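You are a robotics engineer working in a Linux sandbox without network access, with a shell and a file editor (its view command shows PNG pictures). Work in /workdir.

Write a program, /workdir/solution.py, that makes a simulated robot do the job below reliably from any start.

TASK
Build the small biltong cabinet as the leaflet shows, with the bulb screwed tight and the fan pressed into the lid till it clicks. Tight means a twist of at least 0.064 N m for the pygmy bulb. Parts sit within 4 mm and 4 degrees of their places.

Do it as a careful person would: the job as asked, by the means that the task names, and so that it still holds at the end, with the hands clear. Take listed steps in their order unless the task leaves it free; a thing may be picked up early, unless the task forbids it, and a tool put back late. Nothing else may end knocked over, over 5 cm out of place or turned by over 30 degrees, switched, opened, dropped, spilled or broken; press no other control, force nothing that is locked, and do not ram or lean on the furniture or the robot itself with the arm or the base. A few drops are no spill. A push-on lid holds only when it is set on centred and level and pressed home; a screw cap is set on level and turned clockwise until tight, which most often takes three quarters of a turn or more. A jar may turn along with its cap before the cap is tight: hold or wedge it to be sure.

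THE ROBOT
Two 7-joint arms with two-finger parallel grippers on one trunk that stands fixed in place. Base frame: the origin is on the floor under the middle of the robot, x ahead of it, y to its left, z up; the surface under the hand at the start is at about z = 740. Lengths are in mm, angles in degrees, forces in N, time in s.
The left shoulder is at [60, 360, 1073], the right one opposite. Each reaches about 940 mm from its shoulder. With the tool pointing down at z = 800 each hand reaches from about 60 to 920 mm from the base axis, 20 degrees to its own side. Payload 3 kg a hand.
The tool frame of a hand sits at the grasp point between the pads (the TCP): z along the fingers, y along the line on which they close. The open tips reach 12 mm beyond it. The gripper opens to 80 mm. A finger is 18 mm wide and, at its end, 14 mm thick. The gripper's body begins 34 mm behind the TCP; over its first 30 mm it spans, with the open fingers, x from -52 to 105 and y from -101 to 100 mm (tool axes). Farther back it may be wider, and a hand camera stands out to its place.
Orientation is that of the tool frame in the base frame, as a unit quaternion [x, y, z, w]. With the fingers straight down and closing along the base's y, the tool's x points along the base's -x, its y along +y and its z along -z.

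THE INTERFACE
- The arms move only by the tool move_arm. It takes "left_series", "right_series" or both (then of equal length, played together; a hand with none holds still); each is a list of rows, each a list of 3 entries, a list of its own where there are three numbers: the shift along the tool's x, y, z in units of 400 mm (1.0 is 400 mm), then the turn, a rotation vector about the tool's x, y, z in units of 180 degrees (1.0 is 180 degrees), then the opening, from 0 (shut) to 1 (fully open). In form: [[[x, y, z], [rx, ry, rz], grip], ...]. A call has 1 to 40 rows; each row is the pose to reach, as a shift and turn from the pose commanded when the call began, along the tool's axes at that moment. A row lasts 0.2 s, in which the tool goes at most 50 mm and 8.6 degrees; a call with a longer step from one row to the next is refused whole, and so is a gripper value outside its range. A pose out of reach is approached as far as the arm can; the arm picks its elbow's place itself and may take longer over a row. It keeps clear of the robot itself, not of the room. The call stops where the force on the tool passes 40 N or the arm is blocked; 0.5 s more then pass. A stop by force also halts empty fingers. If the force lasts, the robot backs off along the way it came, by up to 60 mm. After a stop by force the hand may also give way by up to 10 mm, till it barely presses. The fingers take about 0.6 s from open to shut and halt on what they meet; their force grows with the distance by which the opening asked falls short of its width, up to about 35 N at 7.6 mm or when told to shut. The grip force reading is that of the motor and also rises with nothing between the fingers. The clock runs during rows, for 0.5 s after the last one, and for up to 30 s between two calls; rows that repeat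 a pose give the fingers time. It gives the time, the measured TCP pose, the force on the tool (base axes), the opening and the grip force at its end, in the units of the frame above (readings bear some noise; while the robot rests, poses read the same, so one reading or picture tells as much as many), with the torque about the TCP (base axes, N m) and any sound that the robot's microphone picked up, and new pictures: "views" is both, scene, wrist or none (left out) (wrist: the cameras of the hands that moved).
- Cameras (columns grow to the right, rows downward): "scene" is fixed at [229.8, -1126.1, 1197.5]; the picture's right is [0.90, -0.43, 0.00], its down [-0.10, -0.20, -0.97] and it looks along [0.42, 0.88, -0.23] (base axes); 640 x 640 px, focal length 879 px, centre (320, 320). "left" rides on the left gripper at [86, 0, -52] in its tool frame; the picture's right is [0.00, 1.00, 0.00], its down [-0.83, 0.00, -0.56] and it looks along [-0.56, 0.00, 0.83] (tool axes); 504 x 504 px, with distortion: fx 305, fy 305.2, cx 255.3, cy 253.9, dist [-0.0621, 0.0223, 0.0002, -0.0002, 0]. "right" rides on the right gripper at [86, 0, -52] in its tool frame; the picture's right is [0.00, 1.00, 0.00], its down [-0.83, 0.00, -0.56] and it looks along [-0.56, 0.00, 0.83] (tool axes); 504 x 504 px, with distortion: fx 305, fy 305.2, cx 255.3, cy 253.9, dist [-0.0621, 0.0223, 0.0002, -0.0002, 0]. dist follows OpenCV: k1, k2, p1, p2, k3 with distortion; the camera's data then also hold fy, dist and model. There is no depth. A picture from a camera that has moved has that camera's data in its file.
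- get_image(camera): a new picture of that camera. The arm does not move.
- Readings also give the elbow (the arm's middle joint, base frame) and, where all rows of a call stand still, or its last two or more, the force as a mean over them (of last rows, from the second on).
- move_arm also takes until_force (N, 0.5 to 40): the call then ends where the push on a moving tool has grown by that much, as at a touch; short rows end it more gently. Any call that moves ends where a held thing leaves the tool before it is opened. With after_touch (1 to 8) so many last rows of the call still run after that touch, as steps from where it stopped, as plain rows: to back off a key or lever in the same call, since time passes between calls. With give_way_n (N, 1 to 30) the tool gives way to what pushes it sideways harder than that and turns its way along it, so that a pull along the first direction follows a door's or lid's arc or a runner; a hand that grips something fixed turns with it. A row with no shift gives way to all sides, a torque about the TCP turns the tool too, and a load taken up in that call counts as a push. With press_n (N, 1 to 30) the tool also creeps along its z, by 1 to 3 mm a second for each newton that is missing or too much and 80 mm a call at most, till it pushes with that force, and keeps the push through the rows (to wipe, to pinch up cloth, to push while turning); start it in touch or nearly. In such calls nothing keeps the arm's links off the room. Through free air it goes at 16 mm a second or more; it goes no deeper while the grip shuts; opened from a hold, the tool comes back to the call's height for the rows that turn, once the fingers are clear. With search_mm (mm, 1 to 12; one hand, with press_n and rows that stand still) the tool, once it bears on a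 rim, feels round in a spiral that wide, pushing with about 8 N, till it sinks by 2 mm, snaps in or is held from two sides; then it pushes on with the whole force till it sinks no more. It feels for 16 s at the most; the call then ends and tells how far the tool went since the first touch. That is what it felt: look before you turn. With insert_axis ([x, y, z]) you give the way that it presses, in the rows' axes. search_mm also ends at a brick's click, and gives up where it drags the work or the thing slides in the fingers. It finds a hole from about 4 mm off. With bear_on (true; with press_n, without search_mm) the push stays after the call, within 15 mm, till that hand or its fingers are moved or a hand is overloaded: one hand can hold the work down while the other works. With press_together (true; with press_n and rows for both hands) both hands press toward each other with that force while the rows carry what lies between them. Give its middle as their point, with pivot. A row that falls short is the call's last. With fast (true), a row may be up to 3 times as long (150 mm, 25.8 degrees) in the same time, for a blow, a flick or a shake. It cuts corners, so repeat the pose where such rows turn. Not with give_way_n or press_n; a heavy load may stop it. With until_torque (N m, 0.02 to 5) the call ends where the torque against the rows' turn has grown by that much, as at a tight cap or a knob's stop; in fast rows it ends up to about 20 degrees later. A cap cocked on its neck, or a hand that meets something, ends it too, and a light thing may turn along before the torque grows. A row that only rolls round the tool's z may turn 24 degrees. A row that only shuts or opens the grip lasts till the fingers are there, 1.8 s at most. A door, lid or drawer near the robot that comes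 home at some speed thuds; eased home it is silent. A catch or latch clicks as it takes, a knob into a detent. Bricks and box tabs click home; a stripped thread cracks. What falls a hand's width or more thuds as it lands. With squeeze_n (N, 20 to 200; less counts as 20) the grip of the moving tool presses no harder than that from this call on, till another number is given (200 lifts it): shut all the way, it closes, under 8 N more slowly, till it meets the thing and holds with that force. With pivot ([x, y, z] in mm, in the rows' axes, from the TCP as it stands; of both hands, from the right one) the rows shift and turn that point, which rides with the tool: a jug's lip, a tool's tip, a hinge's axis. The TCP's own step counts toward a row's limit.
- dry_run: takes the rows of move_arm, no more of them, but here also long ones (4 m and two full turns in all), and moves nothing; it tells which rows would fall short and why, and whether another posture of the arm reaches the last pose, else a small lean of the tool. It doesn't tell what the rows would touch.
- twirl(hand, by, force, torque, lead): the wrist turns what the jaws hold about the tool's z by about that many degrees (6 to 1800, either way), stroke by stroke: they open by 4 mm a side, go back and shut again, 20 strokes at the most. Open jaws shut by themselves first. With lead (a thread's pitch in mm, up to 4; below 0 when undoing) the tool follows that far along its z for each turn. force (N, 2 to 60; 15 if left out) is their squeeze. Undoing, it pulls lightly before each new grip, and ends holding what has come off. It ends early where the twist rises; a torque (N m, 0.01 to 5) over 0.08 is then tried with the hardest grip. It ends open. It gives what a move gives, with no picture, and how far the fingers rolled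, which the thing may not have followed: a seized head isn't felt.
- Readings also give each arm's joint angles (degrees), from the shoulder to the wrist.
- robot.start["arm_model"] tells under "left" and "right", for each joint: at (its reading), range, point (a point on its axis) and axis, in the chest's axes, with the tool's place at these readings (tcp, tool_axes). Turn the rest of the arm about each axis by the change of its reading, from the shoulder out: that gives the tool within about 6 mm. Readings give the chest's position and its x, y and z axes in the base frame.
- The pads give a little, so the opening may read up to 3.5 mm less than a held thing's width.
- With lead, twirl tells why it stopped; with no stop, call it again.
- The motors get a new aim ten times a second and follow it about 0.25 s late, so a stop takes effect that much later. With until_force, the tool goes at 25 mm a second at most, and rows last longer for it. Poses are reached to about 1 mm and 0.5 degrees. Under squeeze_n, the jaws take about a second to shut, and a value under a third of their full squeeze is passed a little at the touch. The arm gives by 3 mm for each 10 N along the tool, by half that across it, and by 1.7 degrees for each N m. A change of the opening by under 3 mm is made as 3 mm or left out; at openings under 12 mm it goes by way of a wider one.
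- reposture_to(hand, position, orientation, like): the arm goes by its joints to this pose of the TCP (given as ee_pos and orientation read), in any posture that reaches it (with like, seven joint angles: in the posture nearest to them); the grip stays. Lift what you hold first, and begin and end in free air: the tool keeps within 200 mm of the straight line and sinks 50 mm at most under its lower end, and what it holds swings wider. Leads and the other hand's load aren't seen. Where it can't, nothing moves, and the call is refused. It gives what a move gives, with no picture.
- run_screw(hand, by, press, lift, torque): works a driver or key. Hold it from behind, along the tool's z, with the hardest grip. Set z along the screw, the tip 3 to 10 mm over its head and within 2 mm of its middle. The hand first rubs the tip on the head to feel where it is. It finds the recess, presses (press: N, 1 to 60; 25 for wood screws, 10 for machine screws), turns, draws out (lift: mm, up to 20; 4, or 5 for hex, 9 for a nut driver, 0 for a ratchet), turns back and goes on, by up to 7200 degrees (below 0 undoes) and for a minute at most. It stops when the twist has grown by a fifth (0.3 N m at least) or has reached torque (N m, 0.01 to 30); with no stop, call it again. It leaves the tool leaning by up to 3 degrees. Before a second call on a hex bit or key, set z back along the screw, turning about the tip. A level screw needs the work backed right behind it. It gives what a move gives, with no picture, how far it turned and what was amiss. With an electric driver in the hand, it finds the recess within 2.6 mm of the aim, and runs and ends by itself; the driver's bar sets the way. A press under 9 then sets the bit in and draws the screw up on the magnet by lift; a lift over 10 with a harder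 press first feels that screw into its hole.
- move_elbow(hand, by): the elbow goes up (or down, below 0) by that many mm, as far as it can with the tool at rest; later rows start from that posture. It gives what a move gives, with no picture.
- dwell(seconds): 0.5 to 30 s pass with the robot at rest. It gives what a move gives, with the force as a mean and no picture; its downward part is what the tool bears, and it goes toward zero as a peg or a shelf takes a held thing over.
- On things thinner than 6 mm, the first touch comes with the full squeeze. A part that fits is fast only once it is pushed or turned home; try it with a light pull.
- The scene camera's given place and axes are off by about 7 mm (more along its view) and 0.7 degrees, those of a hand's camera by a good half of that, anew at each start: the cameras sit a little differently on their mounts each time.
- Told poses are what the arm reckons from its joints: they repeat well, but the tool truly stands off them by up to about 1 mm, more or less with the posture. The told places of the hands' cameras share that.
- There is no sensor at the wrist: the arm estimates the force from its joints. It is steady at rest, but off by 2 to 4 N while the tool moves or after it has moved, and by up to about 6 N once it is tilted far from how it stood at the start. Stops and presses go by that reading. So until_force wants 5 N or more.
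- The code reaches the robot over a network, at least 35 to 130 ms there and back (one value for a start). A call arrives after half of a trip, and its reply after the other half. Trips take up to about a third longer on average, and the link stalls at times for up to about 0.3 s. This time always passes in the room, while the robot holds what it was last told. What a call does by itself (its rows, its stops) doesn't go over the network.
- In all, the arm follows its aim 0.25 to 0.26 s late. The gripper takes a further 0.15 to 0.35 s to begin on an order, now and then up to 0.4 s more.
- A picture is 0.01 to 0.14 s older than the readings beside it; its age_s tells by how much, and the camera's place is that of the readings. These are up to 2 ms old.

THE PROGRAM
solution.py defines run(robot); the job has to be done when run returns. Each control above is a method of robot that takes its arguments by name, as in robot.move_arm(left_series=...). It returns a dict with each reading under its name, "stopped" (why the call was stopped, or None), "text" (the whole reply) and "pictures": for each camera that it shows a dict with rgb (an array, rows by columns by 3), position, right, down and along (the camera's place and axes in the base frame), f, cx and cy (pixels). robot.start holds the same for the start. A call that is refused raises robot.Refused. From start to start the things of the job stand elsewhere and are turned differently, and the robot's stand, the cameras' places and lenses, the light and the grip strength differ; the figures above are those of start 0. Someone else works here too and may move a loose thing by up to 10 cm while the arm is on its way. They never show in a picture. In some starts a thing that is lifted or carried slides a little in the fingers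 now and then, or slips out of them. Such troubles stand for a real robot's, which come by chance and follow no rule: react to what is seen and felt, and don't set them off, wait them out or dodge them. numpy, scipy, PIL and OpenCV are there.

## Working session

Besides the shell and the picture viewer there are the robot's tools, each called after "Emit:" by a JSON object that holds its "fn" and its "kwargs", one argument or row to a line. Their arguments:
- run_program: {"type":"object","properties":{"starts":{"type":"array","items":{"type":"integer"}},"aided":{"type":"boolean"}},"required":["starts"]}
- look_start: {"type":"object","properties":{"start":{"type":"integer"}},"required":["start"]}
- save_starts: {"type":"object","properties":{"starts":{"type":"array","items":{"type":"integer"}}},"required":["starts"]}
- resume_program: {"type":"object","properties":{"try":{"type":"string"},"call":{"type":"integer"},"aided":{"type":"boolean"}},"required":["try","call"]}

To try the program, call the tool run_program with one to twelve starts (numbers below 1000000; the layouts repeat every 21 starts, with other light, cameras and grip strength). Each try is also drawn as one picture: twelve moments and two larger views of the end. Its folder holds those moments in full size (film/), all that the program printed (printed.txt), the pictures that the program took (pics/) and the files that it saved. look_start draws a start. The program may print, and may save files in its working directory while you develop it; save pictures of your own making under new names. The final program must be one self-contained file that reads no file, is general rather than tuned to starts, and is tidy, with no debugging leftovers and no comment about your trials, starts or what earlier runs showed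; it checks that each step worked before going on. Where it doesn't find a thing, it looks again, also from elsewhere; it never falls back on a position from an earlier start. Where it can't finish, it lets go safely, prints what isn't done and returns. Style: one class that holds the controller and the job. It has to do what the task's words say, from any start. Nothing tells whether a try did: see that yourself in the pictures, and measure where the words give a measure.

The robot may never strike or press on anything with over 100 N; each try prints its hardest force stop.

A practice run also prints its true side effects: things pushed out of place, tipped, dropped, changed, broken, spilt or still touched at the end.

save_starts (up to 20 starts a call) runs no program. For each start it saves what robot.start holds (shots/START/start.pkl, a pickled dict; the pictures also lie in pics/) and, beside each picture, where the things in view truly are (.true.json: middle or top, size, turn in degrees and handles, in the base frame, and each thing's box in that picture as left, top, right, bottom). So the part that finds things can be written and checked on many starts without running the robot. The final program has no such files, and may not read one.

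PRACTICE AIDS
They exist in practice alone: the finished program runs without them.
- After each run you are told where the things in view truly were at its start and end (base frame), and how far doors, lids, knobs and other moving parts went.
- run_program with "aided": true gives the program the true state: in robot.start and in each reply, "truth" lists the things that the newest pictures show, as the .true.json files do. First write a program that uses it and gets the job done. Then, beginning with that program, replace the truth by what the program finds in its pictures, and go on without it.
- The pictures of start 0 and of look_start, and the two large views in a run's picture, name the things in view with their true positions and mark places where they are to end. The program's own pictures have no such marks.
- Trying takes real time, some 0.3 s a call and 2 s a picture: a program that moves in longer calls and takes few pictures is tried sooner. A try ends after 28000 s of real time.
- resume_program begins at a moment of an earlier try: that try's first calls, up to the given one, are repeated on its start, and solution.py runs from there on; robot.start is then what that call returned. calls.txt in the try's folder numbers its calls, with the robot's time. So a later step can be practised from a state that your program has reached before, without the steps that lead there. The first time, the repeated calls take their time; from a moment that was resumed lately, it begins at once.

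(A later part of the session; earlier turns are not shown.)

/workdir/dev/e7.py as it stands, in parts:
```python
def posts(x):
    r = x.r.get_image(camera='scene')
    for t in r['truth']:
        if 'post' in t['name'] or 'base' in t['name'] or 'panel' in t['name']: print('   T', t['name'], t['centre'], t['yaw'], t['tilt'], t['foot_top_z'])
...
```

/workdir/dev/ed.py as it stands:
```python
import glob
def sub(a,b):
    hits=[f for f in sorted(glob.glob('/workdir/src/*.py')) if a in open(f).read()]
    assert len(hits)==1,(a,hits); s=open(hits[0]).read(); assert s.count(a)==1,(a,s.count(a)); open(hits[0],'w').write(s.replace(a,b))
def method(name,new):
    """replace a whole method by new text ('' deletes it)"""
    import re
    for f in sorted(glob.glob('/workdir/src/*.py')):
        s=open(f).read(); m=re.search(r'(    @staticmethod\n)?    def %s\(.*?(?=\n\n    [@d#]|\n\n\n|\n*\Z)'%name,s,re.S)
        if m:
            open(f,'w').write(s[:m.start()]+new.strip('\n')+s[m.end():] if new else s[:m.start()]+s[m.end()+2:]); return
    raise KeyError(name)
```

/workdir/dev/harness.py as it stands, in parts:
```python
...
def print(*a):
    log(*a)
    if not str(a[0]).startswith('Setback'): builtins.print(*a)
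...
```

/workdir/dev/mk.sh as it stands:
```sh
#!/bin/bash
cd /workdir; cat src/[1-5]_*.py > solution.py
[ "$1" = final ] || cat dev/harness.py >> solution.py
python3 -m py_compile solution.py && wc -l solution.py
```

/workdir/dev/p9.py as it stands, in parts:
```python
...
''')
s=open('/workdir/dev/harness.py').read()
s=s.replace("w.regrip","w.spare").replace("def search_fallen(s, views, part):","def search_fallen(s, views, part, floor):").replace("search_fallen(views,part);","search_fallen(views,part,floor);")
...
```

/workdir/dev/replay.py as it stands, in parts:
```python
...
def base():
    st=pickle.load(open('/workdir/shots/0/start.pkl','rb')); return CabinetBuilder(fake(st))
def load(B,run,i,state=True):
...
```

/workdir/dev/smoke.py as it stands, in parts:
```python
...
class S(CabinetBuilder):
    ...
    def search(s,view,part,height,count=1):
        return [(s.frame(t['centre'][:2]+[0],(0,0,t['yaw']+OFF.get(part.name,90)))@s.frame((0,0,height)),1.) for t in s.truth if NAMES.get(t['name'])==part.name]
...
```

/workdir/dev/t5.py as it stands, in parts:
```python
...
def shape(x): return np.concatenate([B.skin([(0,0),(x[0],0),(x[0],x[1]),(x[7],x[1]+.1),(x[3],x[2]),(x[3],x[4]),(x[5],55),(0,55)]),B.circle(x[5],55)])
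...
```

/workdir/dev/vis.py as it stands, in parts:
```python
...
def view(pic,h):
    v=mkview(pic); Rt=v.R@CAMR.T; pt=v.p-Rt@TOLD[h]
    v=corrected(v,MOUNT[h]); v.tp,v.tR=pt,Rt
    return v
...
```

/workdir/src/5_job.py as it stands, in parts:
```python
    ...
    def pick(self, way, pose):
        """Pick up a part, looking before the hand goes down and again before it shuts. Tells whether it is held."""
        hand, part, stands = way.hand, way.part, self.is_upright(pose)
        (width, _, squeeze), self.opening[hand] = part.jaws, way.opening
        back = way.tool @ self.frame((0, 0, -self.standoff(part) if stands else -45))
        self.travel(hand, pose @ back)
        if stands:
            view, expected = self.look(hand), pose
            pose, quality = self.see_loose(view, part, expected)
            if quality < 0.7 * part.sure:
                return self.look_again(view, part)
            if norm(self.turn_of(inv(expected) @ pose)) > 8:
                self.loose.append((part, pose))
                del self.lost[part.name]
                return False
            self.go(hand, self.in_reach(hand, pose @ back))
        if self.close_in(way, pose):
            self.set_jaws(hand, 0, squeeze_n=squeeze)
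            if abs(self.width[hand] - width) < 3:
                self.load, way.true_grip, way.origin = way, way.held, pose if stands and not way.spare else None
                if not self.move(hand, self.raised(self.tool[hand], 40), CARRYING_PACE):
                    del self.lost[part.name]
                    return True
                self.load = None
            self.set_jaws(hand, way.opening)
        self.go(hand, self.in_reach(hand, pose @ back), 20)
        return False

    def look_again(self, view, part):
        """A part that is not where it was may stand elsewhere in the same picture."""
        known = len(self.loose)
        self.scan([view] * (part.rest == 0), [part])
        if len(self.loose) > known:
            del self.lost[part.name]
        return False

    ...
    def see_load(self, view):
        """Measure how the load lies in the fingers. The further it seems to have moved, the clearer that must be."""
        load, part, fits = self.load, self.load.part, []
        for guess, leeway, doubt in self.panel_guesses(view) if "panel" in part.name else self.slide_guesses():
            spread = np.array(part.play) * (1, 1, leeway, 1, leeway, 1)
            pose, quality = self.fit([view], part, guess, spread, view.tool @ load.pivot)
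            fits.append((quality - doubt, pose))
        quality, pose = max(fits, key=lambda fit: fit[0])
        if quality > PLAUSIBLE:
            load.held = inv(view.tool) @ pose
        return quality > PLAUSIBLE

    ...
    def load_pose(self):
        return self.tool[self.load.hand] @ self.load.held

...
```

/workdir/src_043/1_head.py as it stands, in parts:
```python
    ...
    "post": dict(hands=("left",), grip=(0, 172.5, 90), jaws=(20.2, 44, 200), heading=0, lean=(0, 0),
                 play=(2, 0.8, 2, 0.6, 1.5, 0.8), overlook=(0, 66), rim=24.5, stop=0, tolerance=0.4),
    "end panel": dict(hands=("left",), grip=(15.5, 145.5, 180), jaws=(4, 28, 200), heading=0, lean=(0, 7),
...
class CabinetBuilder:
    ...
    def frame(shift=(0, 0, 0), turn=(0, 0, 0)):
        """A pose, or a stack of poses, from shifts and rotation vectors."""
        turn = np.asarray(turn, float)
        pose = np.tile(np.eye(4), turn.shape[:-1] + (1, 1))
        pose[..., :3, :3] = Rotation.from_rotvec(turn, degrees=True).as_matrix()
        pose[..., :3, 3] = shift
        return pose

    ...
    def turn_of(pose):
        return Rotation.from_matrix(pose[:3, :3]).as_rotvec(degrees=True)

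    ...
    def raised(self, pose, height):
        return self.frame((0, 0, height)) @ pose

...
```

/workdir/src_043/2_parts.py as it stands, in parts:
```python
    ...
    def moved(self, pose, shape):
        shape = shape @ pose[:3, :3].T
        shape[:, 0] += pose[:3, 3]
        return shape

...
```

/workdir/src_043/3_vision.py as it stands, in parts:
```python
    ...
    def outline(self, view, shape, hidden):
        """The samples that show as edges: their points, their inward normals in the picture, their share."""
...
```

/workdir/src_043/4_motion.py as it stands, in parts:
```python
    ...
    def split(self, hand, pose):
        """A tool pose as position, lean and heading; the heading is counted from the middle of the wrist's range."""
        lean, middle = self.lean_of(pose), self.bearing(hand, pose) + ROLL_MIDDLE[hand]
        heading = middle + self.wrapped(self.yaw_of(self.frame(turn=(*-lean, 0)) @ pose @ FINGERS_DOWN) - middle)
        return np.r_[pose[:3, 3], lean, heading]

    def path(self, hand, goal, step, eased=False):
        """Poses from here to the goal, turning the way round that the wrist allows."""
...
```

```bash
cd /workdir; cat > /tmp/e.py <<'E'
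import sys; sys.path.insert(0,'/workdir/dev')
from ed import *
sub('else self.slide_guesses():','else self.slide_guesses(view):')
method('slide_guesses','''
    def slide_guesses(self, view):
        """Where the load may have slid to, how loosely that is known, and how much it is doubted."""
        part, gripped = self.load.part, view.tool @ self.load.true_grip
        if part.name == "post":  # only the upper ends of its sides tell
            brim = (view, *self.outline(view, self.moved(gripped, part.shape[part.shape[:, 2, 2] < -0.9]), []))
            slides = np.array([self.frame((0, 0, -slide)) for slide in np.arange(-3, 34, 0.5)])
            support = self.support([brim] if len(brim[1]) else [], part, 2, slides)
            if support.max() > 0.5:
                return [(slides[support.argmax()] @ gripped, 1 + abs(slides[support.argmax(), 2, 3]) / 15, 0)]
        return [(self.raised(self.load_pose(), -slide), leeway, doubt)
                for slide, leeway, doubt in ((0, 1, 0), (5, 2.5, 0.05), (12, 2.5, 0.06), (19, 3.5, 0.07))
                if slide < part.bulk[:, 2].max() - part.grip[1] + 15]
''')
E
python3 /tmp/e.py; dev/mk.sh; cd dev; head -12 t1.py; cat > t45.py <<'E'
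from replay import *
B=base(); S=pickle.load(open('/tmp/posts.pkl','rb')); Z=[]
np.set_printoptions(precision=1,suppress=True,linewidth=200)
for run,i in S:
    v=load(B,run,i); L=B.load; n=len(B.slide_guesses(v)); ok=B.see_load(v); d=inv(L.pivot)@L.held@inv(L.true_grip)@L.pivot
    Z.append(np.r_[d[:3,3],B.turn_of(d)])
    if n>1 or not ok or abs(d[2,3])>2.5: print(run,i,n,ok,Z[-1])
print(np.percentile(Z,[10,50,90],axis=0))
E
python3 t45.py
```

```text
1805 solution.py
import sys,glob,pickle,json,time,numpy as np,cv2
from types import SimpleNamespace as NS
np.set_printoptions(precision=2,suppress=True,linewidth=200)
exec(''.join(open(f).read() for f in sorted(glob.glob('/workdir/src/[1-5]_*.py'))))
NAMES={'cabinet base':'base','pygmy bulb':'bulb','slotted drip shield':'shield','grooved post':'post','notched end panel':'end panel','clear wide panel':'clear panel','hanging rod':'rod','cabinet lid':'lid','blue fan':'fan'}
def fake(st): return NS(start=st,get_image=lambda camera:{'pictures':st['pictures']})
if __name__=='__main__':
  h=sys.argv[1]; names=sys.argv[2].split(',')
  for s in map(int,sys.argv[3:]):
    st=pickle.load(open(f'/workdir/shots/{s}/start.pkl','rb')); B=CabinetBuilder(fake(st)); v=B.look(h)
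    T=json.load(open(f'/workdir/shots/{s}/pics/000_scene.true.json'))['things']
    for n in names:
037_start81 50 1 True [-0.7 -0.1 -4.5 -0.1  0.2 -0.1]
043_start84 36 1 True [-0.2  0.  -2.7 -0.   0.3 -0.2]
043_start84 39 1 True [ 0.1 -0.1 -3.3 -0.1 -0.4 -0.5]
043_start84 42 1 True [-0.6  0.  -3.1 -0.  -0.2 -0.3]
043_start84 45 1 True [-0.3 -0.  -3.2 -0.1  0.1 -0.3]
043_start85 36 4 True [-0.  -0.2 -0.9 -0.1  0.3  0.2]
043_start85 39 4 True [ 0.1 -0.2 -0.9  0.   0.4  0. ]
043_start85 42 4 True [-0.7 -0.2 -0.   0.  -0.5  0. ]
043_start85 43 4 True [-0.5 -0.2 -1.2  0.   0.2  0.1]
043_start85 47 4 True [-0.4 -0.2 -0.7  0.   0.5  0. ]
043_start86 37 1 True [-0.1  0.1 -2.6 -0.1  0.4 -0.3]
043_start86 40 1 True [-0.2  0.1 -2.8 -0.1 -0.4 -0.3]
043_start87 47 1 True [-0.1  0.  -4.3 -0.   0.1 -0. ]
043_start87 50 1 True [-0.3  0.  -2.7  0.2  0.1 -0.2]
043_start89 42 1 True [-0.4 -0.1 -4.   0.  -0.3 -0.4]
043_start89 52 4 True [-0.4 -0.   1.2 -0.1 -0.1 -0. ]
043_start89 53 4 True [-0.5 -0.   4.5 -0.   0.2 -0.1]
043_start91 39 1 True [ -0.    0.1 -30.5   0.2   0.3   0.1]
043_start91 40 1 True [ -0.4   0.1 -30.2   0.3  -0.1   0.1]
043_start91 43 1 True [  0.2  -0.  -28.   -0.   -0.4   0.1]
043_start91 44 1 True [  0.2  -0.  -28.    0.1  -0.7  -0. ]
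043_start91 45 1 True [  0.2  -0.  -18.6   0.   -0.6  -0. ]
043_start93 40 1 True [-0.  -0.  -3.9 -0.1  0.  -0.3]
043_start93 43 1 True [-0.3  0.  -3.9 -0.   0.1  0.1]
043_start93 46 1 True [ 0.3 -0.  -3.4 -0.  -0.5 -0. ]
[[-0.4 -0.1 -3.9 -0.1 -0.4 -0.2]
 [ 0.1 -0.  -1.1 -0.   0.1  0. ]
 [ 0.7  0.1 -0.2  0.1  0.4  0.1]]
```

```bash
cd /workdir; cat > /tmp/e.py <<'E'
import sys; sys.path.insert(0,'/workdir/dev')
from ed import *
sub('play=(2, 0.8, 2, 0.6, 1.5, 0.8)','play=(2, 0.8, 0.3, 0.6, 1.5, 0.8)')
method('slide_guesses','''
    def slide_guesses(self, view):
        """Where the load may have slid to, how loosely that is known, and how much it is doubted."""
        part = self.load.part
        if part.name == "post":  # only the upper ends of its sides tell
            halfway = self.raised(view.tool @ self.load.true_grip, -15)
            brim = (view, *self.outline(view, self.moved(halfway, part.shape[part.shape[:, 2, 2] < -0.9]), []))
            slides = [self.frame((0, 0, shift)) for shift in np.arange(-19, 19, 0.5)]
            support = self.support([brim] if len(brim[1]) else [], part, 2, np.array(slides))
            if support.max() > 0.5:
                return [(slides[support.argmax()] @ halfway, 1.5, 0)]
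        return [(self.raised(self.load_pose(), -slide), leeway, doubt)
                for slide, leeway, doubt in ((0, 1, 0), (5, 2.5, 0.05), (12, 2.5, 0.06), (19, 3.5, 0.07))
                if slide < part.bulk[:, 2].max() - part.grip[1] + 15]
''')
E
python3 /tmp/e.py; dev/mk.sh; cd dev; python3 t45.py; python3 smoke.py q 0 7 | tail -5
```

```text
1806 solution.py
043_start85 39 4 True [ 0.1 -0.2 -0.   0.   0.4  0.1]
043_start89 52 1 True [-0.4  0.   3.5 -0.1  0.1 -0. ]
043_start89 53 1 True [-0.4 -0.   3.5 -0.   0.1 -0.1]
043_start91 39 1 True [ -0.1   0.1 -30.5   0.2   0.3   0.1]
043_start91 40 1 True [ -0.5   0.1 -30.1   0.3  -0.2   0.1]
043_start91 43 1 True [  0.2  -0.  -23.1   0.    0.    0. ]
043_start91 44 1 True [  0.3  -0.  -23.1   0.1  -0.2  -0.1]
043_start91 45 1 True [  0.9  -0.  -15.3   0.1   0.9   0. ]
[[-0.3 -0.1 -1.8 -0.1 -0.3 -0.1]
 [ 0.3  0.  -0.8 -0.   0.1  0. ]
 [ 0.7  0.1 -0.   0.1  0.5  0.2]]
The cabinet is built.
0 395 3323 84 over 2 roll 138 8s base:l-9/0/c0 fan:r29/0/c0 shield:r205/42/c27 rod:r90/0/c76 rod:r90/0/c73 lid:r195/21/c11 fan:r20/0/c0
    between_supports end panel 15 [ 598.   140.  1050.5    0.     0.    90. ]
The cabinet is built.
7 397 3325 84 over 2 roll 135 9s fan:r62/9/c9 base:l-17/0/c0 shield:r202/33/c18 rod:r90/0/c76 rod:r90/0/c73 lid:r190/18/c11 fan:r20/0/c0
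```

```bash
cd /workdir; grep -n -B3 -A8 "pick failed" runs/043_start89/log.txt | cut -c1-200 | head -30; for s in 86 87; do tail -12 runs/043_start$s/log.txt | cut -c1-200; done
```

```text
91-   grasp post left [825.2 393.9 918.5  -0.    0.  -10.7] cost 1 over -32 dry 1
92-   v44 see_loose post q0.28 at [813.3 404.1 746. ] d [-11.9  10.3   0. ] [-0.   0.  13.2] 
93-   v44 scan:
94:   pick failed
95-   v47 search_fallen post 16s 0.40([802,417,837]|0) 0.39([802,417,837]|0) 0.38([802,416,842]|0) 0.37([810,419,842]|5) truth set()
96-   v50 confirm ([802,417,837]|0) q 0.61 0.61 0.56 0.57 0.44 True ([801,417,836]|0) 
97-   grasp post left [801.8 416.8 912.6   0.    0.3   1.2] cost 0 over -53 dry 1
98-   v51 see_loose post q0.66 at [801.9 416.4 740.1] d [ 1.2 -0.4  0. ] [-0.1 -0.  -1.6] 
99-   [257] t=602 jaws 0 -> 20.0 [802.8 416.3 912.5]
100-   v52 see_load post q 0.64 0.54 0.47 0.47 d [-0.6 -0.   0.1] [-0.1 -0.3 -0. ] 
101-   v52 see_cabinet base q0.83 at [601.7 159.2 738.9] d [-0.1 -0.3 -0.7] [ 0.  -0.   0.1] 
102-   lined up in 4 [-0.37, 0.28, 32.16] [-0.08, -0.11, -0.23]
   lined up in 3 [-0.18, 0.43, 22.8] [0.13, 0.43, 0.12]
   sink to 7.4 F7: 7.4 False [-0.6  0.3] [-0.5, -1.0, 1.3]
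   sink to -13.8 F8: 0.4 True [-1.1  0.2] [-1.0, -0.8, 1.2]
   sink to -14.0 F14: 0.4 True [-0.5  0.1] [-0.9, 0.0, 2.3]
   [585] t=1246 HEARD snap
   [585] SHORT move_arm [596.0, 158.3, 982.9] [50.6, 39.7, -9.2, 74.3, 6.6, 64.0, 1.3] 
   sink to -14.0 F22: -1.6 False [-1.7  0.5] [-0.7, 0.1, 21.0]
   [586] t=1249 jaws 66 -> 65.7 [595.9 158.3 982.9]
   [587] SHORT move_arm [594.7, 157.2, 1004.5] [50.3, 38.8, -9.0, 72.5, 6.0, 67.2, 1.6] 
   v98 examine fan q0.66 at [595.6 158.2 953.3] d [ 0.7 -0.4 -0.1] [-0.2 -0.3 -0. ] 
The cabinet is built.
   [591] SHORT move_arm [417.4, -399.1, 1053.3] [24.1, -37.3, -28.9, 152.6, -18.6, 62.2, 9.4] 
   [522] t=1121 jaws 0 -> 45.0 [ 558.7 -149.6  769.2]
   v91 see_load fan q 0.69 0.7 0.27 d [ 0.6 -0.1 -0.9] [-0.   0.6 -0. ] 
   v91 see_cabinet lid q0.76 at [600.1 160.2 937.1] d [-0.3  0.1  0.5] [ 0.  -0.  -0.3] 
   lined up in 2 [-0.16, 0.46, 23.13] [0.14, 0.31, -0.13]
   sink to 7.4 F7: 7.9 False [0.4 0.5] [-1.1, 0.6, -0.8]
   sink to -13.8 F8: 0.9 True [0.2 0.7] [0.1, 1.2, -0.1]
   sink to -14.0 F14: 1.0 True [0.9 0.8] [0.3, 0.2, 0.0]
   [542] t=1160 HEARD snap
   sink to -14.0 F22: -0.2 True [0.5 0.9] [-0.3, 0.8, -0.3]
   [543] t=1162 jaws 66 -> 66.0 [599.3 159.2 983. ]
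   v92 examine fan q0.69 at [599.5 160.3 953.3] d [-0.3  0.4 -0.3] [ 0.1  0.4 -0. ] 
The cabinet is built.
```

```bash
cd /workdir; cat > /tmp/e.py <<'E'
import sys; sys.path.insert(0,'/workdir/dev')
from ed import *
sub('''                return self.look_again(view, part)
''','''                return self.look_again(view, part)
            self.racks = [(rack, pose if home is expected else home) for rack, home in self.racks]
''')
E
python3 /tmp/e.py; dev/mk.sh; cd dev; python3 smoke.py q 0 | tail -2 | cut -c1-200; grep -h "see_loose" ../runs/043_*/log.txt ../runs/037_*/log.txt | python3 -c "
import sys,re,collections,numpy as np
D=collections.defaultdict(list)
for l in sys.stdin:
    m=re.search(r'see_loose (.*?) q([\d.]+) at .* d \[(.*?)\] \[(.*?)\]',l); D[m[1]].append([float(m[2]),np.linalg.norm([float(x) for x in m[3].split()]),abs(float(m[4].split()[2]))])
np.set_printoptions(precision=2,suppress=True)
for k,v in D.items(): v=np.array(v); print(k,len(v),'q',np.percentile(v[:,0],[0,10,50]),'d',np.percentile(v[:,1],[50,90,100]),'turn',np.percentile(v[:,2],[50,90,100]))"
```

```text
1807 solution.py
The cabinet is built.
0 395 3323 84 over 2 roll 138 8s base:l-9/0/c0 fan:r29/0/c0 shield:r205/42/c27 rod:r90/0/c76 rod:r90/0/c73 lid:r195/21/c11 fan:r20/0/c0
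base 24 q [0.67 0.83 0.85] d [0.92 1.99 2.39] turn [0.05 0.17 0.3 ]
bulb 20 q [0.67 0.68 0.71] d [2.03 4.12 5.19] turn [0. 0. 0.]
fan 41 q [0.7  0.76 0.8 ] d [1.25 2.62 3.83] turn [0. 0. 0.]
shield 21 q [0.18 0.59 0.77] d [ 1.33  4.97 19.06] turn [0. 0. 0.]
post 85 q [0.28 0.61 0.68] d [ 1.36  9.86 20.02] turn [ 0.4   1.38 24.5 ]
end panel 37 q [0.53 0.57 0.62] d [1.   2.24 3.  ] turn [0.2 0.5 1.6]
clear panel 35 q [0.38 0.43 0.48] d [1.03 1.93 2.24] turn [0.1  0.46 0.7 ]
rod 51 q [0.6  0.64 0.71] d [1.81 6.4  9.06] turn [0.1 0.4 0.8]
lid 17 q [0.81 0.84 0.86] d [1.1  1.98 3.48] turn [0.2  0.38 0.8 ]
```

Emit:
{"fn": "run_program", "kwargs": {
  "starts": [94,95,96,97,98,99,100,101,102,103]
}}

```text
start 94: the program ran to its end; ended at 1128 s after 524 calls; force stops 0; side effects: none; picture: runs/046_start94/film.png
truly, at the start (base frame, mm): cabinet base middle [807.0, 194.0, 768.0], turned -67.0 degrees; grooved post middle [738.0, 417.0, 843.0], turned -90.0 degrees; grooved post middle [738.0, 353.0, 843.0], turned -90.0 degrees; grooved post middle [802.0, 417.0, 843.0], turned -90.0 degrees; grooved post middle [802.0, 353.0, 843.0], turned -90.0 degrees; clear wide panel middle [810.0, 555.0, 832.0], turned -90.0 degrees; notched end panel middle [690.0, 555.0, 832.0], turned -90.0 degrees; clear wide panel middle [870.0, 555.0, 832.0], turned -90.0 degrees; notched end panel middle [750.0, 555.0, 832.0], turned -90.0 degrees; hanging rod middle [660.0, -150.0, 764.0], turned -90.0 degrees; hanging rod middle [694.0, -150.0, 764.0], turned -90.0 degrees; hanging rod middle [730.0, -150.0, 764.0], turned -90.0 degrees; slotted drip shield middle [882.0, 6.0, 778.0], turned -118.0 degrees; cabinet lid middle [852.0, -184.0, 756.0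], turned -95.0 degrees; pygmy bulb middle [670.0, 15.0, 771.0], turned -90.0 degrees; blue fan middle [782.0, -12.0, 756.0], turned -105.0 degrees
truly, at the end (base frame, mm): cabinet base middle [598.0, 159.0, 768.0], turned -94.0 degrees; grooved post middle [653.0, 70.0, 847.0], turned -94.0 degrees; grooved post middle [533.0, 78.0, 847.0], turned -94.0 degrees; grooved post middle [664.0, 240.0, 847.0], turned -93.0 degrees; grooved post middle [544.0, 247.0, 847.0], turned -94.0 degrees; clear wide panel middle [810.0, 555.0, 832.0], turned -90.0 degrees; notched end panel middle [592.0, 75.0, 859.0], turned 176.0 degrees; clear wide panel middle [870.0, 555.0, 832.0], turned -90.0 degrees; notched end panel middle [656.0, 358.0, 795.0], turned -90.0 degrees; hanging rod middle [660.0, -150.0, 764.0], turned -90.0 degrees; hanging rod middle [694.0, -150.0, 764.0], turned -90.0 degrees; hanging rod middle [730.0, -150.0, 764.0], turned -90.0 degrees; slotted drip shield middle [598.0, 159.0, 813.0], turned -132.0 degrees; cabinet lid middle [852.0, -184.0, 756.0], turned -95.0 degrees; blue fan middle [561.0, -150.0, 756.0], turned -85.0 degrees; clear lamp glass middle [650.0, 810.0, 785.0], turned -90.0 degrees
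Stopped, as no end panel is to be seen. Not done: end panel, clear panel, clear panel, rod, rod, rod, lid, fan.

start 95: the program ran to its end; ended at 1188 s after 548 calls; force stops 0; side effects: none; picture: runs/046_start95/film.png
truly, at the start (base frame, mm): cabinet base middle [755.0, 180.0, 768.0], turned -83.0 degrees; grooved post middle [738.0, 417.0, 843.0], turned -90.0 degrees; grooved post middle [738.0, 353.0, 843.0], turned -90.0 degrees; grooved post middle [802.0, 417.0, 843.0], turned -90.0 degrees; grooved post middle [802.0, 353.0, 843.0], turned -90.0 degrees; clear wide panel middle [810.0, 555.0, 832.0], turned -90.0 degrees; notched end panel middle [690.0, 555.0, 832.0], turned -90.0 degrees; clear wide panel middle [870.0, 555.0, 832.0], turned -90.0 degrees; notched end panel middle [750.0, 555.0, 832.0], turned -90.0 degrees; hanging rod middle [660.0, -150.0, 764.0], turned -90.0 degrees; hanging rod middle [694.0, -150.0, 764.0], turned -90.0 degrees; hanging rod middle [730.0, -150.0, 764.0], turned -90.0 degrees; slotted drip shield middle [855.0, 15.0, 778.0], turned -90.0 degrees; cabinet lid middle [874.0, -147.0, 756.0], turned -80.0 degrees; pygmy bulb middle [670.0, 15.0, 771.0], turned -90.0 degrees; blue fan middle [745.0, 20.0, 756.0], turned -85.0 degrees
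truly, at the end (base frame, mm): cabinet base middle [598.0, 160.0, 768.0], turned -90.0 degrees; grooved post middle [657.0, 75.0, 847.0], turned -91.0 degrees; grooved post middle [537.0, 75.0, 847.0], turned -90.0 degrees; grooved post middle [538.0, 245.0, 847.0], turned -90.0 degrees; grooved post middle [658.0, 245.0, 847.0], turned -90.0 degrees; clear wide panel middle [538.0, 160.0, 859.0], turned 90.0 degrees; notched end panel middle [597.0, 75.0, 859.0], turned 180.0 degrees; clear wide panel middle [658.0, 160.0, 859.0], turned 90.0 degrees; notched end panel middle [597.0, 245.0, 859.0], turned 180.0 degrees; hanging rod middle [628.0, 159.0, 928.0], turned -90.0 degrees; hanging rod middle [596.0, 160.0, 928.0], turned -90.0 degrees; hanging rod middle [566.0, 161.0, 928.0], turned -90.0 degrees; slotted drip shield middle [597.0, 160.0, 813.0], turned -101.0 degrees; cabinet lid middle [597.0, 161.0, 953.0], turned -90.0 degrees; blue fan middle [597.0, 161.0, 970.0], turned -55.0 degrees; clear lamp glass middle [650.0, 810.0, 785.0], turned -90.0 degrees
The cabinet is built.

start 96: the program ran to its end; ended at 1189 s after 560 calls; force stops 0; side effects: none; picture: runs/046_start96/film.png
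truly, at the start (base frame, mm): cabinet base middle [745.0, 184.0, 768.0], turned -89.0 degrees; grooved post middle [738.0, 417.0, 843.0], turned -90.0 degrees; grooved post middle [738.0, 353.0, 843.0], turned -90.0 degrees; grooved post middle [802.0, 417.0, 843.0], turned -90.0 degrees; grooved post middle [802.0, 353.0, 843.0], turned -90.0 degrees; clear wide panel middle [810.0, 555.0, 832.0], turned -90.0 degrees; notched end panel middle [690.0, 555.0, 832.0], turned -90.0 degrees; clear wide panel middle [870.0, 555.0, 832.0], turned -90.0 degrees; notched end panel middle [750.0, 555.0, 832.0], turned -90.0 degrees; hanging rod middle [660.0, -150.0, 764.0], turned -90.0 degrees; hanging rod middle [694.0, -150.0, 764.0], turned -90.0 degrees; hanging rod middle [730.0, -150.0, 764.0], turned -90.0 degrees; slotted drip shield middle [908.0, 104.0, 778.0], turned -97.0 degrees; cabinet lid middle [859.0, -187.0, 756.0], turned -85.0 degrees; pygmy bulb middle [670.0, 15.0, 771.0], turned -90.0 degrees; blue fan middle [745.0, -5.0, 756.0], turned -94.0 degrees
truly, at the end (base frame, mm): cabinet base middle [598.0, 159.0, 768.0], turned -91.0 degrees; grooved post middle [656.0, 73.0, 848.0], turned -91.0 degrees; grooved post middle [536.0, 75.0, 848.0], turned -91.0 degrees; grooved post middle [660.0, 243.0, 848.0], turned -91.0 degrees; grooved post middle [540.0, 246.0, 847.0], turned -91.0 degrees; clear wide panel middle [538.0, 162.0, 859.0], turned 89.0 degrees; notched end panel middle [595.0, 74.0, 859.0], turned 179.0 degrees; clear wide panel middle [658.0, 159.0, 859.0], turned 88.0 degrees; notched end panel middle [600.0, 245.0, 859.0], turned 179.0 degrees; hanging rod middle [629.0, 159.0, 928.0], turned -91.0 degrees; hanging rod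 middle [597.0, 159.0, 928.0], turned -92.0 degrees; hanging rod middle [567.0, 160.0, 928.0], turned -92.0 degrees; slotted drip shield middle [598.0, 160.0, 813.0], turned -39.0 degrees; cabinet lid middle [598.0, 159.0, 953.0], turned -92.0 degrees; blue fan middle [598.0, 159.0, 970.0], turned -69.0 degrees; clear lamp glass middle [650.0, 810.0, 785.0], turned -90.0 degrees
The cabinet is built.

start 97: the program ran to its end; ended at 1179 s after 563 calls; force stops 0; side effects: none; picture: runs/046_start97/film.png
truly, at the start (base frame, mm): cabinet base middle [774.0, 182.0, 768.0], turned -96.0 degrees; grooved post middle [738.0, 417.0, 843.0], turned -90.0 degrees; grooved post middle [738.0, 353.0, 843.0], turned -90.0 degrees; grooved post middle [802.0, 417.0, 843.0], turned -90.0 degrees; grooved post middle [802.0, 353.0, 843.0], turned -90.0 degrees; clear wide panel middle [810.0, 555.0, 832.0], turned -90.0 degrees; notched end panel middle [690.0, 555.0, 832.0], turned -90.0 degrees; clear wide panel middle [870.0, 555.0, 832.0], turned -90.0 degrees; notched end panel middle [750.0, 555.0, 832.0], turned -90.0 degrees; hanging rod middle [660.0, -150.0, 764.0], turned -90.0 degrees; hanging rod middle [694.0, -150.0, 764.0], turned -90.0 degrees; hanging rod middle [730.0, -150.0, 764.0], turned -90.0 degrees; slotted drip shield middle [850.0, 17.0, 778.0], turned -88.0 degrees; cabinet lid middle [855.0, -148.0, 756.0], turned -86.0 degrees; pygmy bulb middle [670.0, 15.0, 771.0], turned -90.0 degrees; blue fan middle [757.0, 22.0, 756.0], turned -90.0 degrees
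truly, at the end (base frame, mm): cabinet base middle [598.0, 160.0, 768.0], turned -91.0 degrees; grooved post middle [657.0, 75.0, 847.0], turned -91.0 degrees; grooved post middle [537.0, 76.0, 847.0], turned -90.0 degrees; grooved post middle [659.0, 245.0, 847.0], turned -91.0 degrees; grooved post middle [539.0, 246.0, 847.0], turned -91.0 degrees; clear wide panel middle [538.0, 161.0, 859.0], turned 89.0 degrees; notched end panel middle [597.0, 75.0, 859.0], turned 180.0 degrees; clear wide panel middle [658.0, 160.0, 859.0], turned 89.0 degrees; notched end panel middle [598.0, 245.0, 859.0], turned 180.0 degrees; hanging rod middle [628.0, 161.0, 928.0], turned -90.0 degrees; hanging rod middle [597.0, 161.0, 928.0], turned -90.0 degrees; hanging rod middle [567.0, 161.0, 928.0], turned -90.0 degrees; slotted drip shield middle [598.0, 160.0, 813.0], turned -99.0 degrees; cabinet lid middle [598.0, 161.0, 953.0], turned -91.0 degrees; blue fan middle [598.0, 161.0, 970.0], turned -50.0 degrees; clear lamp glass middle [650.0, 810.0, 785.0], turned -90.0 degrees
The cabinet is built.

start 98: the program ran to its end; ended at 1103 s after 523 calls; force stops 0; side effects: none; picture: runs/046_start98/film.png
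truly, at the start (base frame, mm): cabinet base middle [754.0, 186.0, 768.0], turned -102.0 degrees; grooved post middle [738.0, 417.0, 843.0], turned -90.0 degrees; grooved post middle [738.0, 353.0, 843.0], turned -90.0 degrees; grooved post middle [802.0, 417.0, 843.0], turned -90.0 degrees; grooved post middle [802.0, 353.0, 843.0], turned -90.0 degrees; clear wide panel middle [810.0, 555.0, 832.0], turned -90.0 degrees; notched end panel middle [690.0, 555.0, 832.0], turned -90.0 degrees; clear wide panel middle [870.0, 555.0, 832.0], turned -90.0 degrees; notched end panel middle [750.0, 555.0, 832.0], turned -90.0 degrees; hanging rod middle [660.0, -150.0, 764.0], turned -90.0 degrees; hanging rod middle [694.0, -150.0, 764.0], turned -90.0 degrees; hanging rod middle [730.0, -150.0, 764.0], turned -90.0 degrees; slotted drip shield middle [847.0, -9.0, 778.0], turned -71.0 degrees; cabinet lid middle [868.0, -186.0, 756.0], turned -102.0 degrees; pygmy bulb middle [670.0, 15.0, 771.0], turned -90.0 degrees; blue fan middle [765.0, 16.0, 756.0], turned -78.0 degrees
truly, at the end (base frame, mm): cabinet base middle [601.0, 163.0, 768.0], turned -91.0 degrees; grooved post middle [658.0, 76.0, 847.0], turned -91.0 degrees; grooved post middle [539.0, 79.0, 847.0], turned -90.0 degrees; grooved post middle [663.0, 246.0, 847.0], turned -91.0 degrees; grooved post middle [543.0, 249.0, 847.0], turned -93.0 degrees; clear wide panel middle [540.0, 165.0, 859.0], turned 89.0 degrees; notched end panel middle [598.0, 77.0, 859.0], turned 179.0 degrees; clear wide panel middle [661.0, 161.0, 859.0], turned 89.0 degrees; notched end panel middle [602.0, 248.0, 859.0], turned 179.0 degrees; hanging rod middle [631.0, 163.0, 928.0], turned -91.0 degrees; hanging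 rod middle [600.0, 163.0, 928.0], turned -92.0 degrees; hanging rod middle [569.0, 165.0, 928.0], turned -92.0 degrees; slotted drip shield middle [601.0, 163.0, 813.0], turned -52.0 degrees; cabinet lid middle [599.0, 163.0, 953.0], turned -91.0 degrees; blue fan middle [599.0, 163.0, 970.0], turned -19.0 degrees; clear lamp glass middle [650.0, 810.0, 785.0], turned -90.0 degrees
The cabinet is built.

start 99: the program ran to its end; ended at 1116 s after 512 calls; force stops 0; side effects: none; picture: runs/046_start99/film.png
truly, at the start (base frame, mm): cabinet base middle [796.0, 172.0, 768.0], turned -89.0 degrees; grooved post middle [738.0, 417.0, 843.0], turned -90.0 degrees; grooved post middle [738.0, 353.0, 843.0], turned -90.0 degrees; grooved post middle [802.0, 417.0, 843.0], turned -90.0 degrees; grooved post middle [802.0, 353.0, 843.0], turned -90.0 degrees; clear wide panel middle [810.0, 555.0, 832.0], turned -90.0 degrees; notched end panel middle [690.0, 555.0, 832.0], turned -90.0 degrees; clear wide panel middle [870.0, 555.0, 832.0], turned -90.0 degrees; notched end panel middle [750.0, 555.0, 832.0], turned -90.0 degrees; hanging rod middle [660.0, -150.0, 764.0], turned -90.0 degrees; hanging rod middle [694.0, -150.0, 764.0], turned -90.0 degrees; hanging rod middle [730.0, -150.0, 764.0], turned -90.0 degrees; slotted drip shield middle [834.0, 13.0, 778.0], turned -101.0 degrees; cabinet lid middle [849.0, -161.0, 756.0], turned -89.0 degrees; pygmy bulb middle [670.0, 15.0, 771.0], turned -90.0 degrees; blue fan middle [654.0, 108.0, 756.0], turned -70.0 degrees
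truly, at the end (base frame, mm): cabinet base middle [598.0, 159.0, 768.0], turned -91.0 degrees; grooved post middle [656.0, 73.0, 847.0], turned -91.0 degrees; grooved post middle [537.0, 75.0, 847.0], turned -91.0 degrees; grooved post middle [539.0, 245.0, 847.0], turned -91.0 degrees; grooved post middle [659.0, 243.0, 847.0], turned -91.0 degrees; clear wide panel middle [538.0, 160.0, 859.0], turned 89.0 degrees; notched end panel middle [596.0, 74.0, 859.0], turned 179.0 degrees; clear wide panel middle [658.0, 158.0, 859.0], turned 89.0 degrees; notched end panel middle [599.0, 244.0, 859.0], turned 179.0 degrees; hanging rod middle [628.0, 159.0, 928.0], turned -91.0 degrees; hanging rod middle [597.0, 159.0, 928.0], turned -91.0 degrees; hanging rod middle [566.0, 160.0, 928.0], turned -91.0 degrees; slotted drip shield middle [598.0, 159.0, 813.0], turned -91.0 degrees; cabinet lid middle [597.0, 160.0, 953.0], turned -91.0 degrees; blue fan middle [597.0, 160.0, 970.0], turned 30.0 degrees; clear lamp glass middle [650.0, 810.0, 785.0], turned -90.0 degrees
The cabinet is built.

start 100: the program ran to its end; ended at 447 s after 178 calls; force stops 0; side effects: none; picture: runs/046_start100/film.png
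truly, at the start (base frame, mm): cabinet base middle [811.0, 188.0, 768.0], turned -69.0 degrees; grooved post middle [738.0, 417.0, 843.0], turned -90.0 degrees; grooved post middle [738.0, 353.0, 843.0], turned -90.0 degrees; grooved post middle [802.0, 417.0, 843.0], turned -90.0 degrees; grooved post middle [802.0, 353.0, 843.0], turned -90.0 degrees; clear wide panel middle [810.0, 555.0, 832.0], turned -90.0 degrees; notched end panel middle [690.0, 555.0, 832.0], turned -90.0 degrees; clear wide panel middle [870.0, 555.0, 832.0], turned -90.0 degrees; notched end panel middle [750.0, 555.0, 832.0], turned -90.0 degrees; hanging rod middle [660.0, -150.0, 764.0], turned -90.0 degrees; hanging rod middle [694.0, -150.0, 764.0], turned -90.0 degrees; hanging rod middle [730.0, -150.0, 764.0], turned -90.0 degrees; slotted drip shield middle [854.0, -2.0, 778.0], turned -73.0 degrees; cabinet lid middle [889.0, -180.0, 756.0], turned -89.0 degrees; pygmy bulb middle [670.0, 15.0, 771.0], turned -90.0 degrees; blue fan middle [641.0, 77.0, 756.0], turned -55.0 degrees
truly, at the end (base frame, mm): cabinet base middle [597.0, 159.0, 768.0], turned -91.0 degrees; grooved post middle [738.0, 417.0, 843.0], turned -90.0 degrees; grooved post middle [738.0, 353.0, 843.0], turned -90.0 degrees; grooved post middle [802.0, 417.0, 843.0], turned -90.0 degrees; grooved post middle [802.0, 353.0, 843.0], turned -90.0 degrees; clear wide panel middle [810.0, 555.0, 832.0], turned -90.0 degrees; notched end panel middle [690.0, 555.0, 832.0], turned -90.0 degrees; clear wide panel middle [870.0, 555.0, 832.0], turned -90.0 degrees; notched end panel middle [750.0, 555.0, 832.0], turned -90.0 degrees; hanging rod middle [660.0, -150.0, 764.0], turned -90.0 degrees; hanging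 rod middle [694.0, -150.0, 764.0], turned -90.0 degrees; hanging rod middle [731.0, -150.0, 764.0], turned -89.0 degrees; slotted drip shield middle [720.0, 14.0, 768.0], turned 146.0 degrees; cabinet lid middle [889.0, -180.0, 756.0], turned -89.0 degrees; pygmy bulb middle [597.0, 159.0, 811.0], turned -119.0 degrees; blue fan middle [560.0, -150.0, 756.0], turned -149.0 degrees
^^^^^^^^^^^^^^^^^^^
  File "solution.py", line 643, in call
    reply = self.read(getattr(self.robot, control)(**arguments))
                      ~~~~~~~~~~~~~~~~~~~~~~~~~~~~^^^^^^^^^^^^^
  File "solution.py", line 1702, in f
    log('   FELL',L.part.name,'from',L.origin[:3,3],'bottom',s.B.load_pose()[2,3].round(),[(t['centre'],t['tilt']) for t in r2.get('truth',[]) if NAMES.get(t['name'])==L.part.name and all(norm(s.B.centre(p,P)-t['centre'])>15 for p,P in s.B.things() if p is L.part)],cam)
                                     ~~~~~~~~^^^^^^
TypeError: 'NoneType' object is not subscriptable

start 101: the program ran to its end; ended at 1102 s after 525 calls; force stops 0; side effects: none; picture: runs/046_start101/film.png
truly, at the start (base frame, mm): cabinet base middle [804.0, 187.0, 768.0], turned -106.0 degrees; grooved post middle [738.0, 417.0, 843.0], turned -90.0 degrees; grooved post middle [738.0, 353.0, 843.0], turned -90.0 degrees; grooved post middle [802.0, 417.0, 843.0], turned -90.0 degrees; grooved post middle [802.0, 353.0, 843.0], turned -90.0 degrees; clear wide panel middle [810.0, 555.0, 832.0], turned -90.0 degrees; notched end panel middle [690.0, 555.0, 832.0], turned -90.0 degrees; clear wide panel middle [870.0, 555.0, 832.0], turned -90.0 degrees; notched end panel middle [750.0, 555.0, 832.0], turned -90.0 degrees; hanging rod middle [660.0, -150.0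, 764.0], turned -90.0 degrees; hanging rod middle [694.0, -150.0, 764.0], turned -90.0 degrees; hanging rod middle [730.0, -150.0, 764.0], turned -90.0 degrees; slotted drip shield middle [877.0, -25.0, 778.0], turned -94.0 degrees; cabinet lid middle [853.0, -198.0, 756.0], turned -96.0 degrees; pygmy bulb middle [670.0, 15.0, 771.0], turned -90.0 degrees; blue fan middle [753.0, 11.0, 756.0], turned -120.0 degrees
truly, at the end (base frame, mm): cabinet base middle [599.0, 161.0, 768.0], turned -89.0 degrees; grooved post middle [660.0, 77.0, 847.0], turned -90.0 degrees; grooved post middle [540.0, 75.0, 847.0], turned -89.0 degrees; grooved post middle [657.0, 247.0, 847.0], turned -89.0 degrees; grooved post middle [537.0, 245.0, 847.0], turned -90.0 degrees; clear wide panel middle [538.0, 161.0, 859.0], turned 91.0 degrees; notched end panel middle [599.0, 76.0, 859.0], turned -179.0 degrees; clear wide panel middle [659.0, 163.0, 859.0], turned 91.0 degrees; notched end panel middle [597.0, 246.0, 859.0], turned -179.0 degrees; hanging rod middle [629.0, 161.0, 928.0], turned -89.0 degrees; hanging rod middle [598.0, 160.0, 928.0], turned -89.0 degrees; hanging rod middle [567.0, 160.0, 928.0], turned -89.0 degrees; slotted drip shield middle [599.0, 161.0, 813.0], turned -103.0 degrees; cabinet lid middle [599.0, 162.0, 953.0], turned -89.0 degrees; blue fan middle [599.0, 162.0, 970.0], turned -95.0 degrees
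The cabinet is built.

start 102: the program ran to its end; ended at 1094 s after 494 calls; force stops 0; side effects: none; picture: runs/046_start102/film.png
truly, at the start (base frame, mm): cabinet base middle [794.0, 185.0, 768.0], turned -106.0 degrees; grooved post middle [738.0, 417.0, 843.0], turned -90.0 degrees; grooved post middle [738.0, 353.0, 843.0], turned -90.0 degrees; grooved post middle [802.0, 417.0, 843.0], turned -90.0 degrees; grooved post middle [802.0, 353.0, 843.0], turned -90.0 degrees; clear wide panel middle [810.0, 555.0, 832.0], turned -90.0 degrees; notched end panel middle [690.0, 555.0, 832.0], turned -90.0 degrees; clear wide panel middle [870.0, 555.0, 832.0], turned -90.0 degrees; notched end panel middle [750.0, 555.0, 832.0], turned -90.0 degrees; hanging rod middle [660.0, -150.0, 764.0], turned -90.0 degrees; hanging rod middle [694.0, -150.0, 764.0], turned -90.0 degrees; hanging rod middle [730.0, -150.0, 764.0], turned -90.0 degrees; slotted drip shield middle [837.0, -25.0, 778.0], turned -106.0 degrees; cabinet lid middle [846.0, -191.0, 756.0], turned -88.0 degrees; pygmy bulb middle [670.0, 15.0, 771.0], turned -90.0 degrees; blue fan middle [759.0, 13.0, 756.0], turned -103.0 degrees
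truly, at the end (base frame, mm): cabinet base middle [598.0, 160.0, 768.0], turned -90.0 degrees; grooved post middle [659.0, 75.0, 847.0], turned -90.0 degrees; grooved post middle [539.0, 75.0, 847.0], turned -90.0 degrees; grooved post middle [658.0, 245.0, 847.0], turned -90.0 degrees; grooved post middle [538.0, 244.0, 847.0], turned -90.0 degrees; clear wide panel middle [538.0, 160.0, 859.0], turned 90.0 degrees; notched end panel middle [598.0, 75.0, 859.0], turned 180.0 degrees; clear wide panel middle [659.0, 161.0, 859.0], turned 90.0 degrees; notched end panel middle [597.0, 245.0, 859.0], turned -180.0 degrees; hanging rod middle [629.0, 160.0, 928.0], turned -90.0 degrees; hanging rod middle [598.0, 160.0, 928.0], turned -90.0 degrees; hanging rod middle [566.0, 160.0, 928.0], turned -90.0 degrees; slotted drip shield middle [598.0, 159.0, 813.0], turned -85.0 degrees; cabinet lid middle [596.0, 159.0, 953.0], turned -90.0 degrees; blue fan middle [596.0, 159.0, 970.0], turned -43.0 degrees
The cabinet is built.

start 103: the program ran to its end; ended at 1311 s after 636 calls; force stops 0; side effects: none; picture: runs/046_start103/film.png
truly, at the start (base frame, mm): cabinet base middle [773.0, 202.0, 768.0], turned -99.0 degrees; grooved post middle [738.0, 417.0, 843.0], turned -90.0 degrees; grooved post middle [738.0, 353.0, 843.0], turned -90.0 degrees; grooved post middle [802.0, 417.0, 843.0], turned -90.0 degrees; grooved post middle [802.0, 353.0, 843.0], turned -90.0 degrees; clear wide panel middle [810.0, 555.0, 832.0], turned -90.0 degrees; notched end panel middle [690.0, 555.0, 832.0], turned -90.0 degrees; clear wide panel middle [870.0, 555.0, 832.0], turned -90.0 degrees; notched end panel middle [750.0, 555.0, 832.0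], turned -90.0 degrees; hanging rod middle [660.0, -150.0, 764.0], turned -90.0 degrees; hanging rod middle [694.0, -150.0, 764.0], turned -90.0 degrees; hanging rod middle [730.0, -150.0, 764.0], turned -90.0 degrees; slotted drip shield middle [867.0, 39.0, 778.0], turned -94.0 degrees; cabinet lid middle [843.0, -142.0, 756.0], turned -91.0 degrees; pygmy bulb middle [670.0, 15.0, 771.0], turned -90.0 degrees; blue fan middle [735.0, 11.0, 756.0], turned -111.0 degrees
truly, at the end (base frame, mm): cabinet base middle [612.0, 168.0, 768.0], turned -89.0 degrees; grooved post middle [673.0, 84.0, 847.0], turned -90.0 degrees; grooved post middle [553.0, 83.0, 847.0], turned -89.0 degrees; grooved post middle [550.0, 253.0, 848.0], turned -89.0 degrees; grooved post middle [670.0, 254.0, 847.0], turned -89.0 degrees; clear wide panel middle [551.0, 168.0, 859.0], turned 91.0 degrees; notched end panel middle [612.0, 83.0, 859.0], turned -180.0 degrees; clear wide panel middle [672.0, 168.0, 859.0], turned 91.0 degrees; notched end panel middle [609.0, 254.0, 859.0], turned -179.0 degrees; hanging rod middle [641.0, 168.0, 928.0], turned -89.0 degrees; hanging rod middle [610.0, 169.0, 928.0], turned -89.0 degrees; hanging rod middle [580.0, 168.0, 928.0], turned -89.0 degrees; slotted drip shield middle [611.0, 169.0, 813.0], turned -41.0 degrees; cabinet lid middle [611.0, 168.0, 953.0], turned -89.0 degrees; blue fan middle [611.0, 168.0, 970.0], turned -40.0 degrees; clear lamp glass middle [650.0, 810.0, 785.0], turned -90.0 degrees
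The cabinet is built.
```

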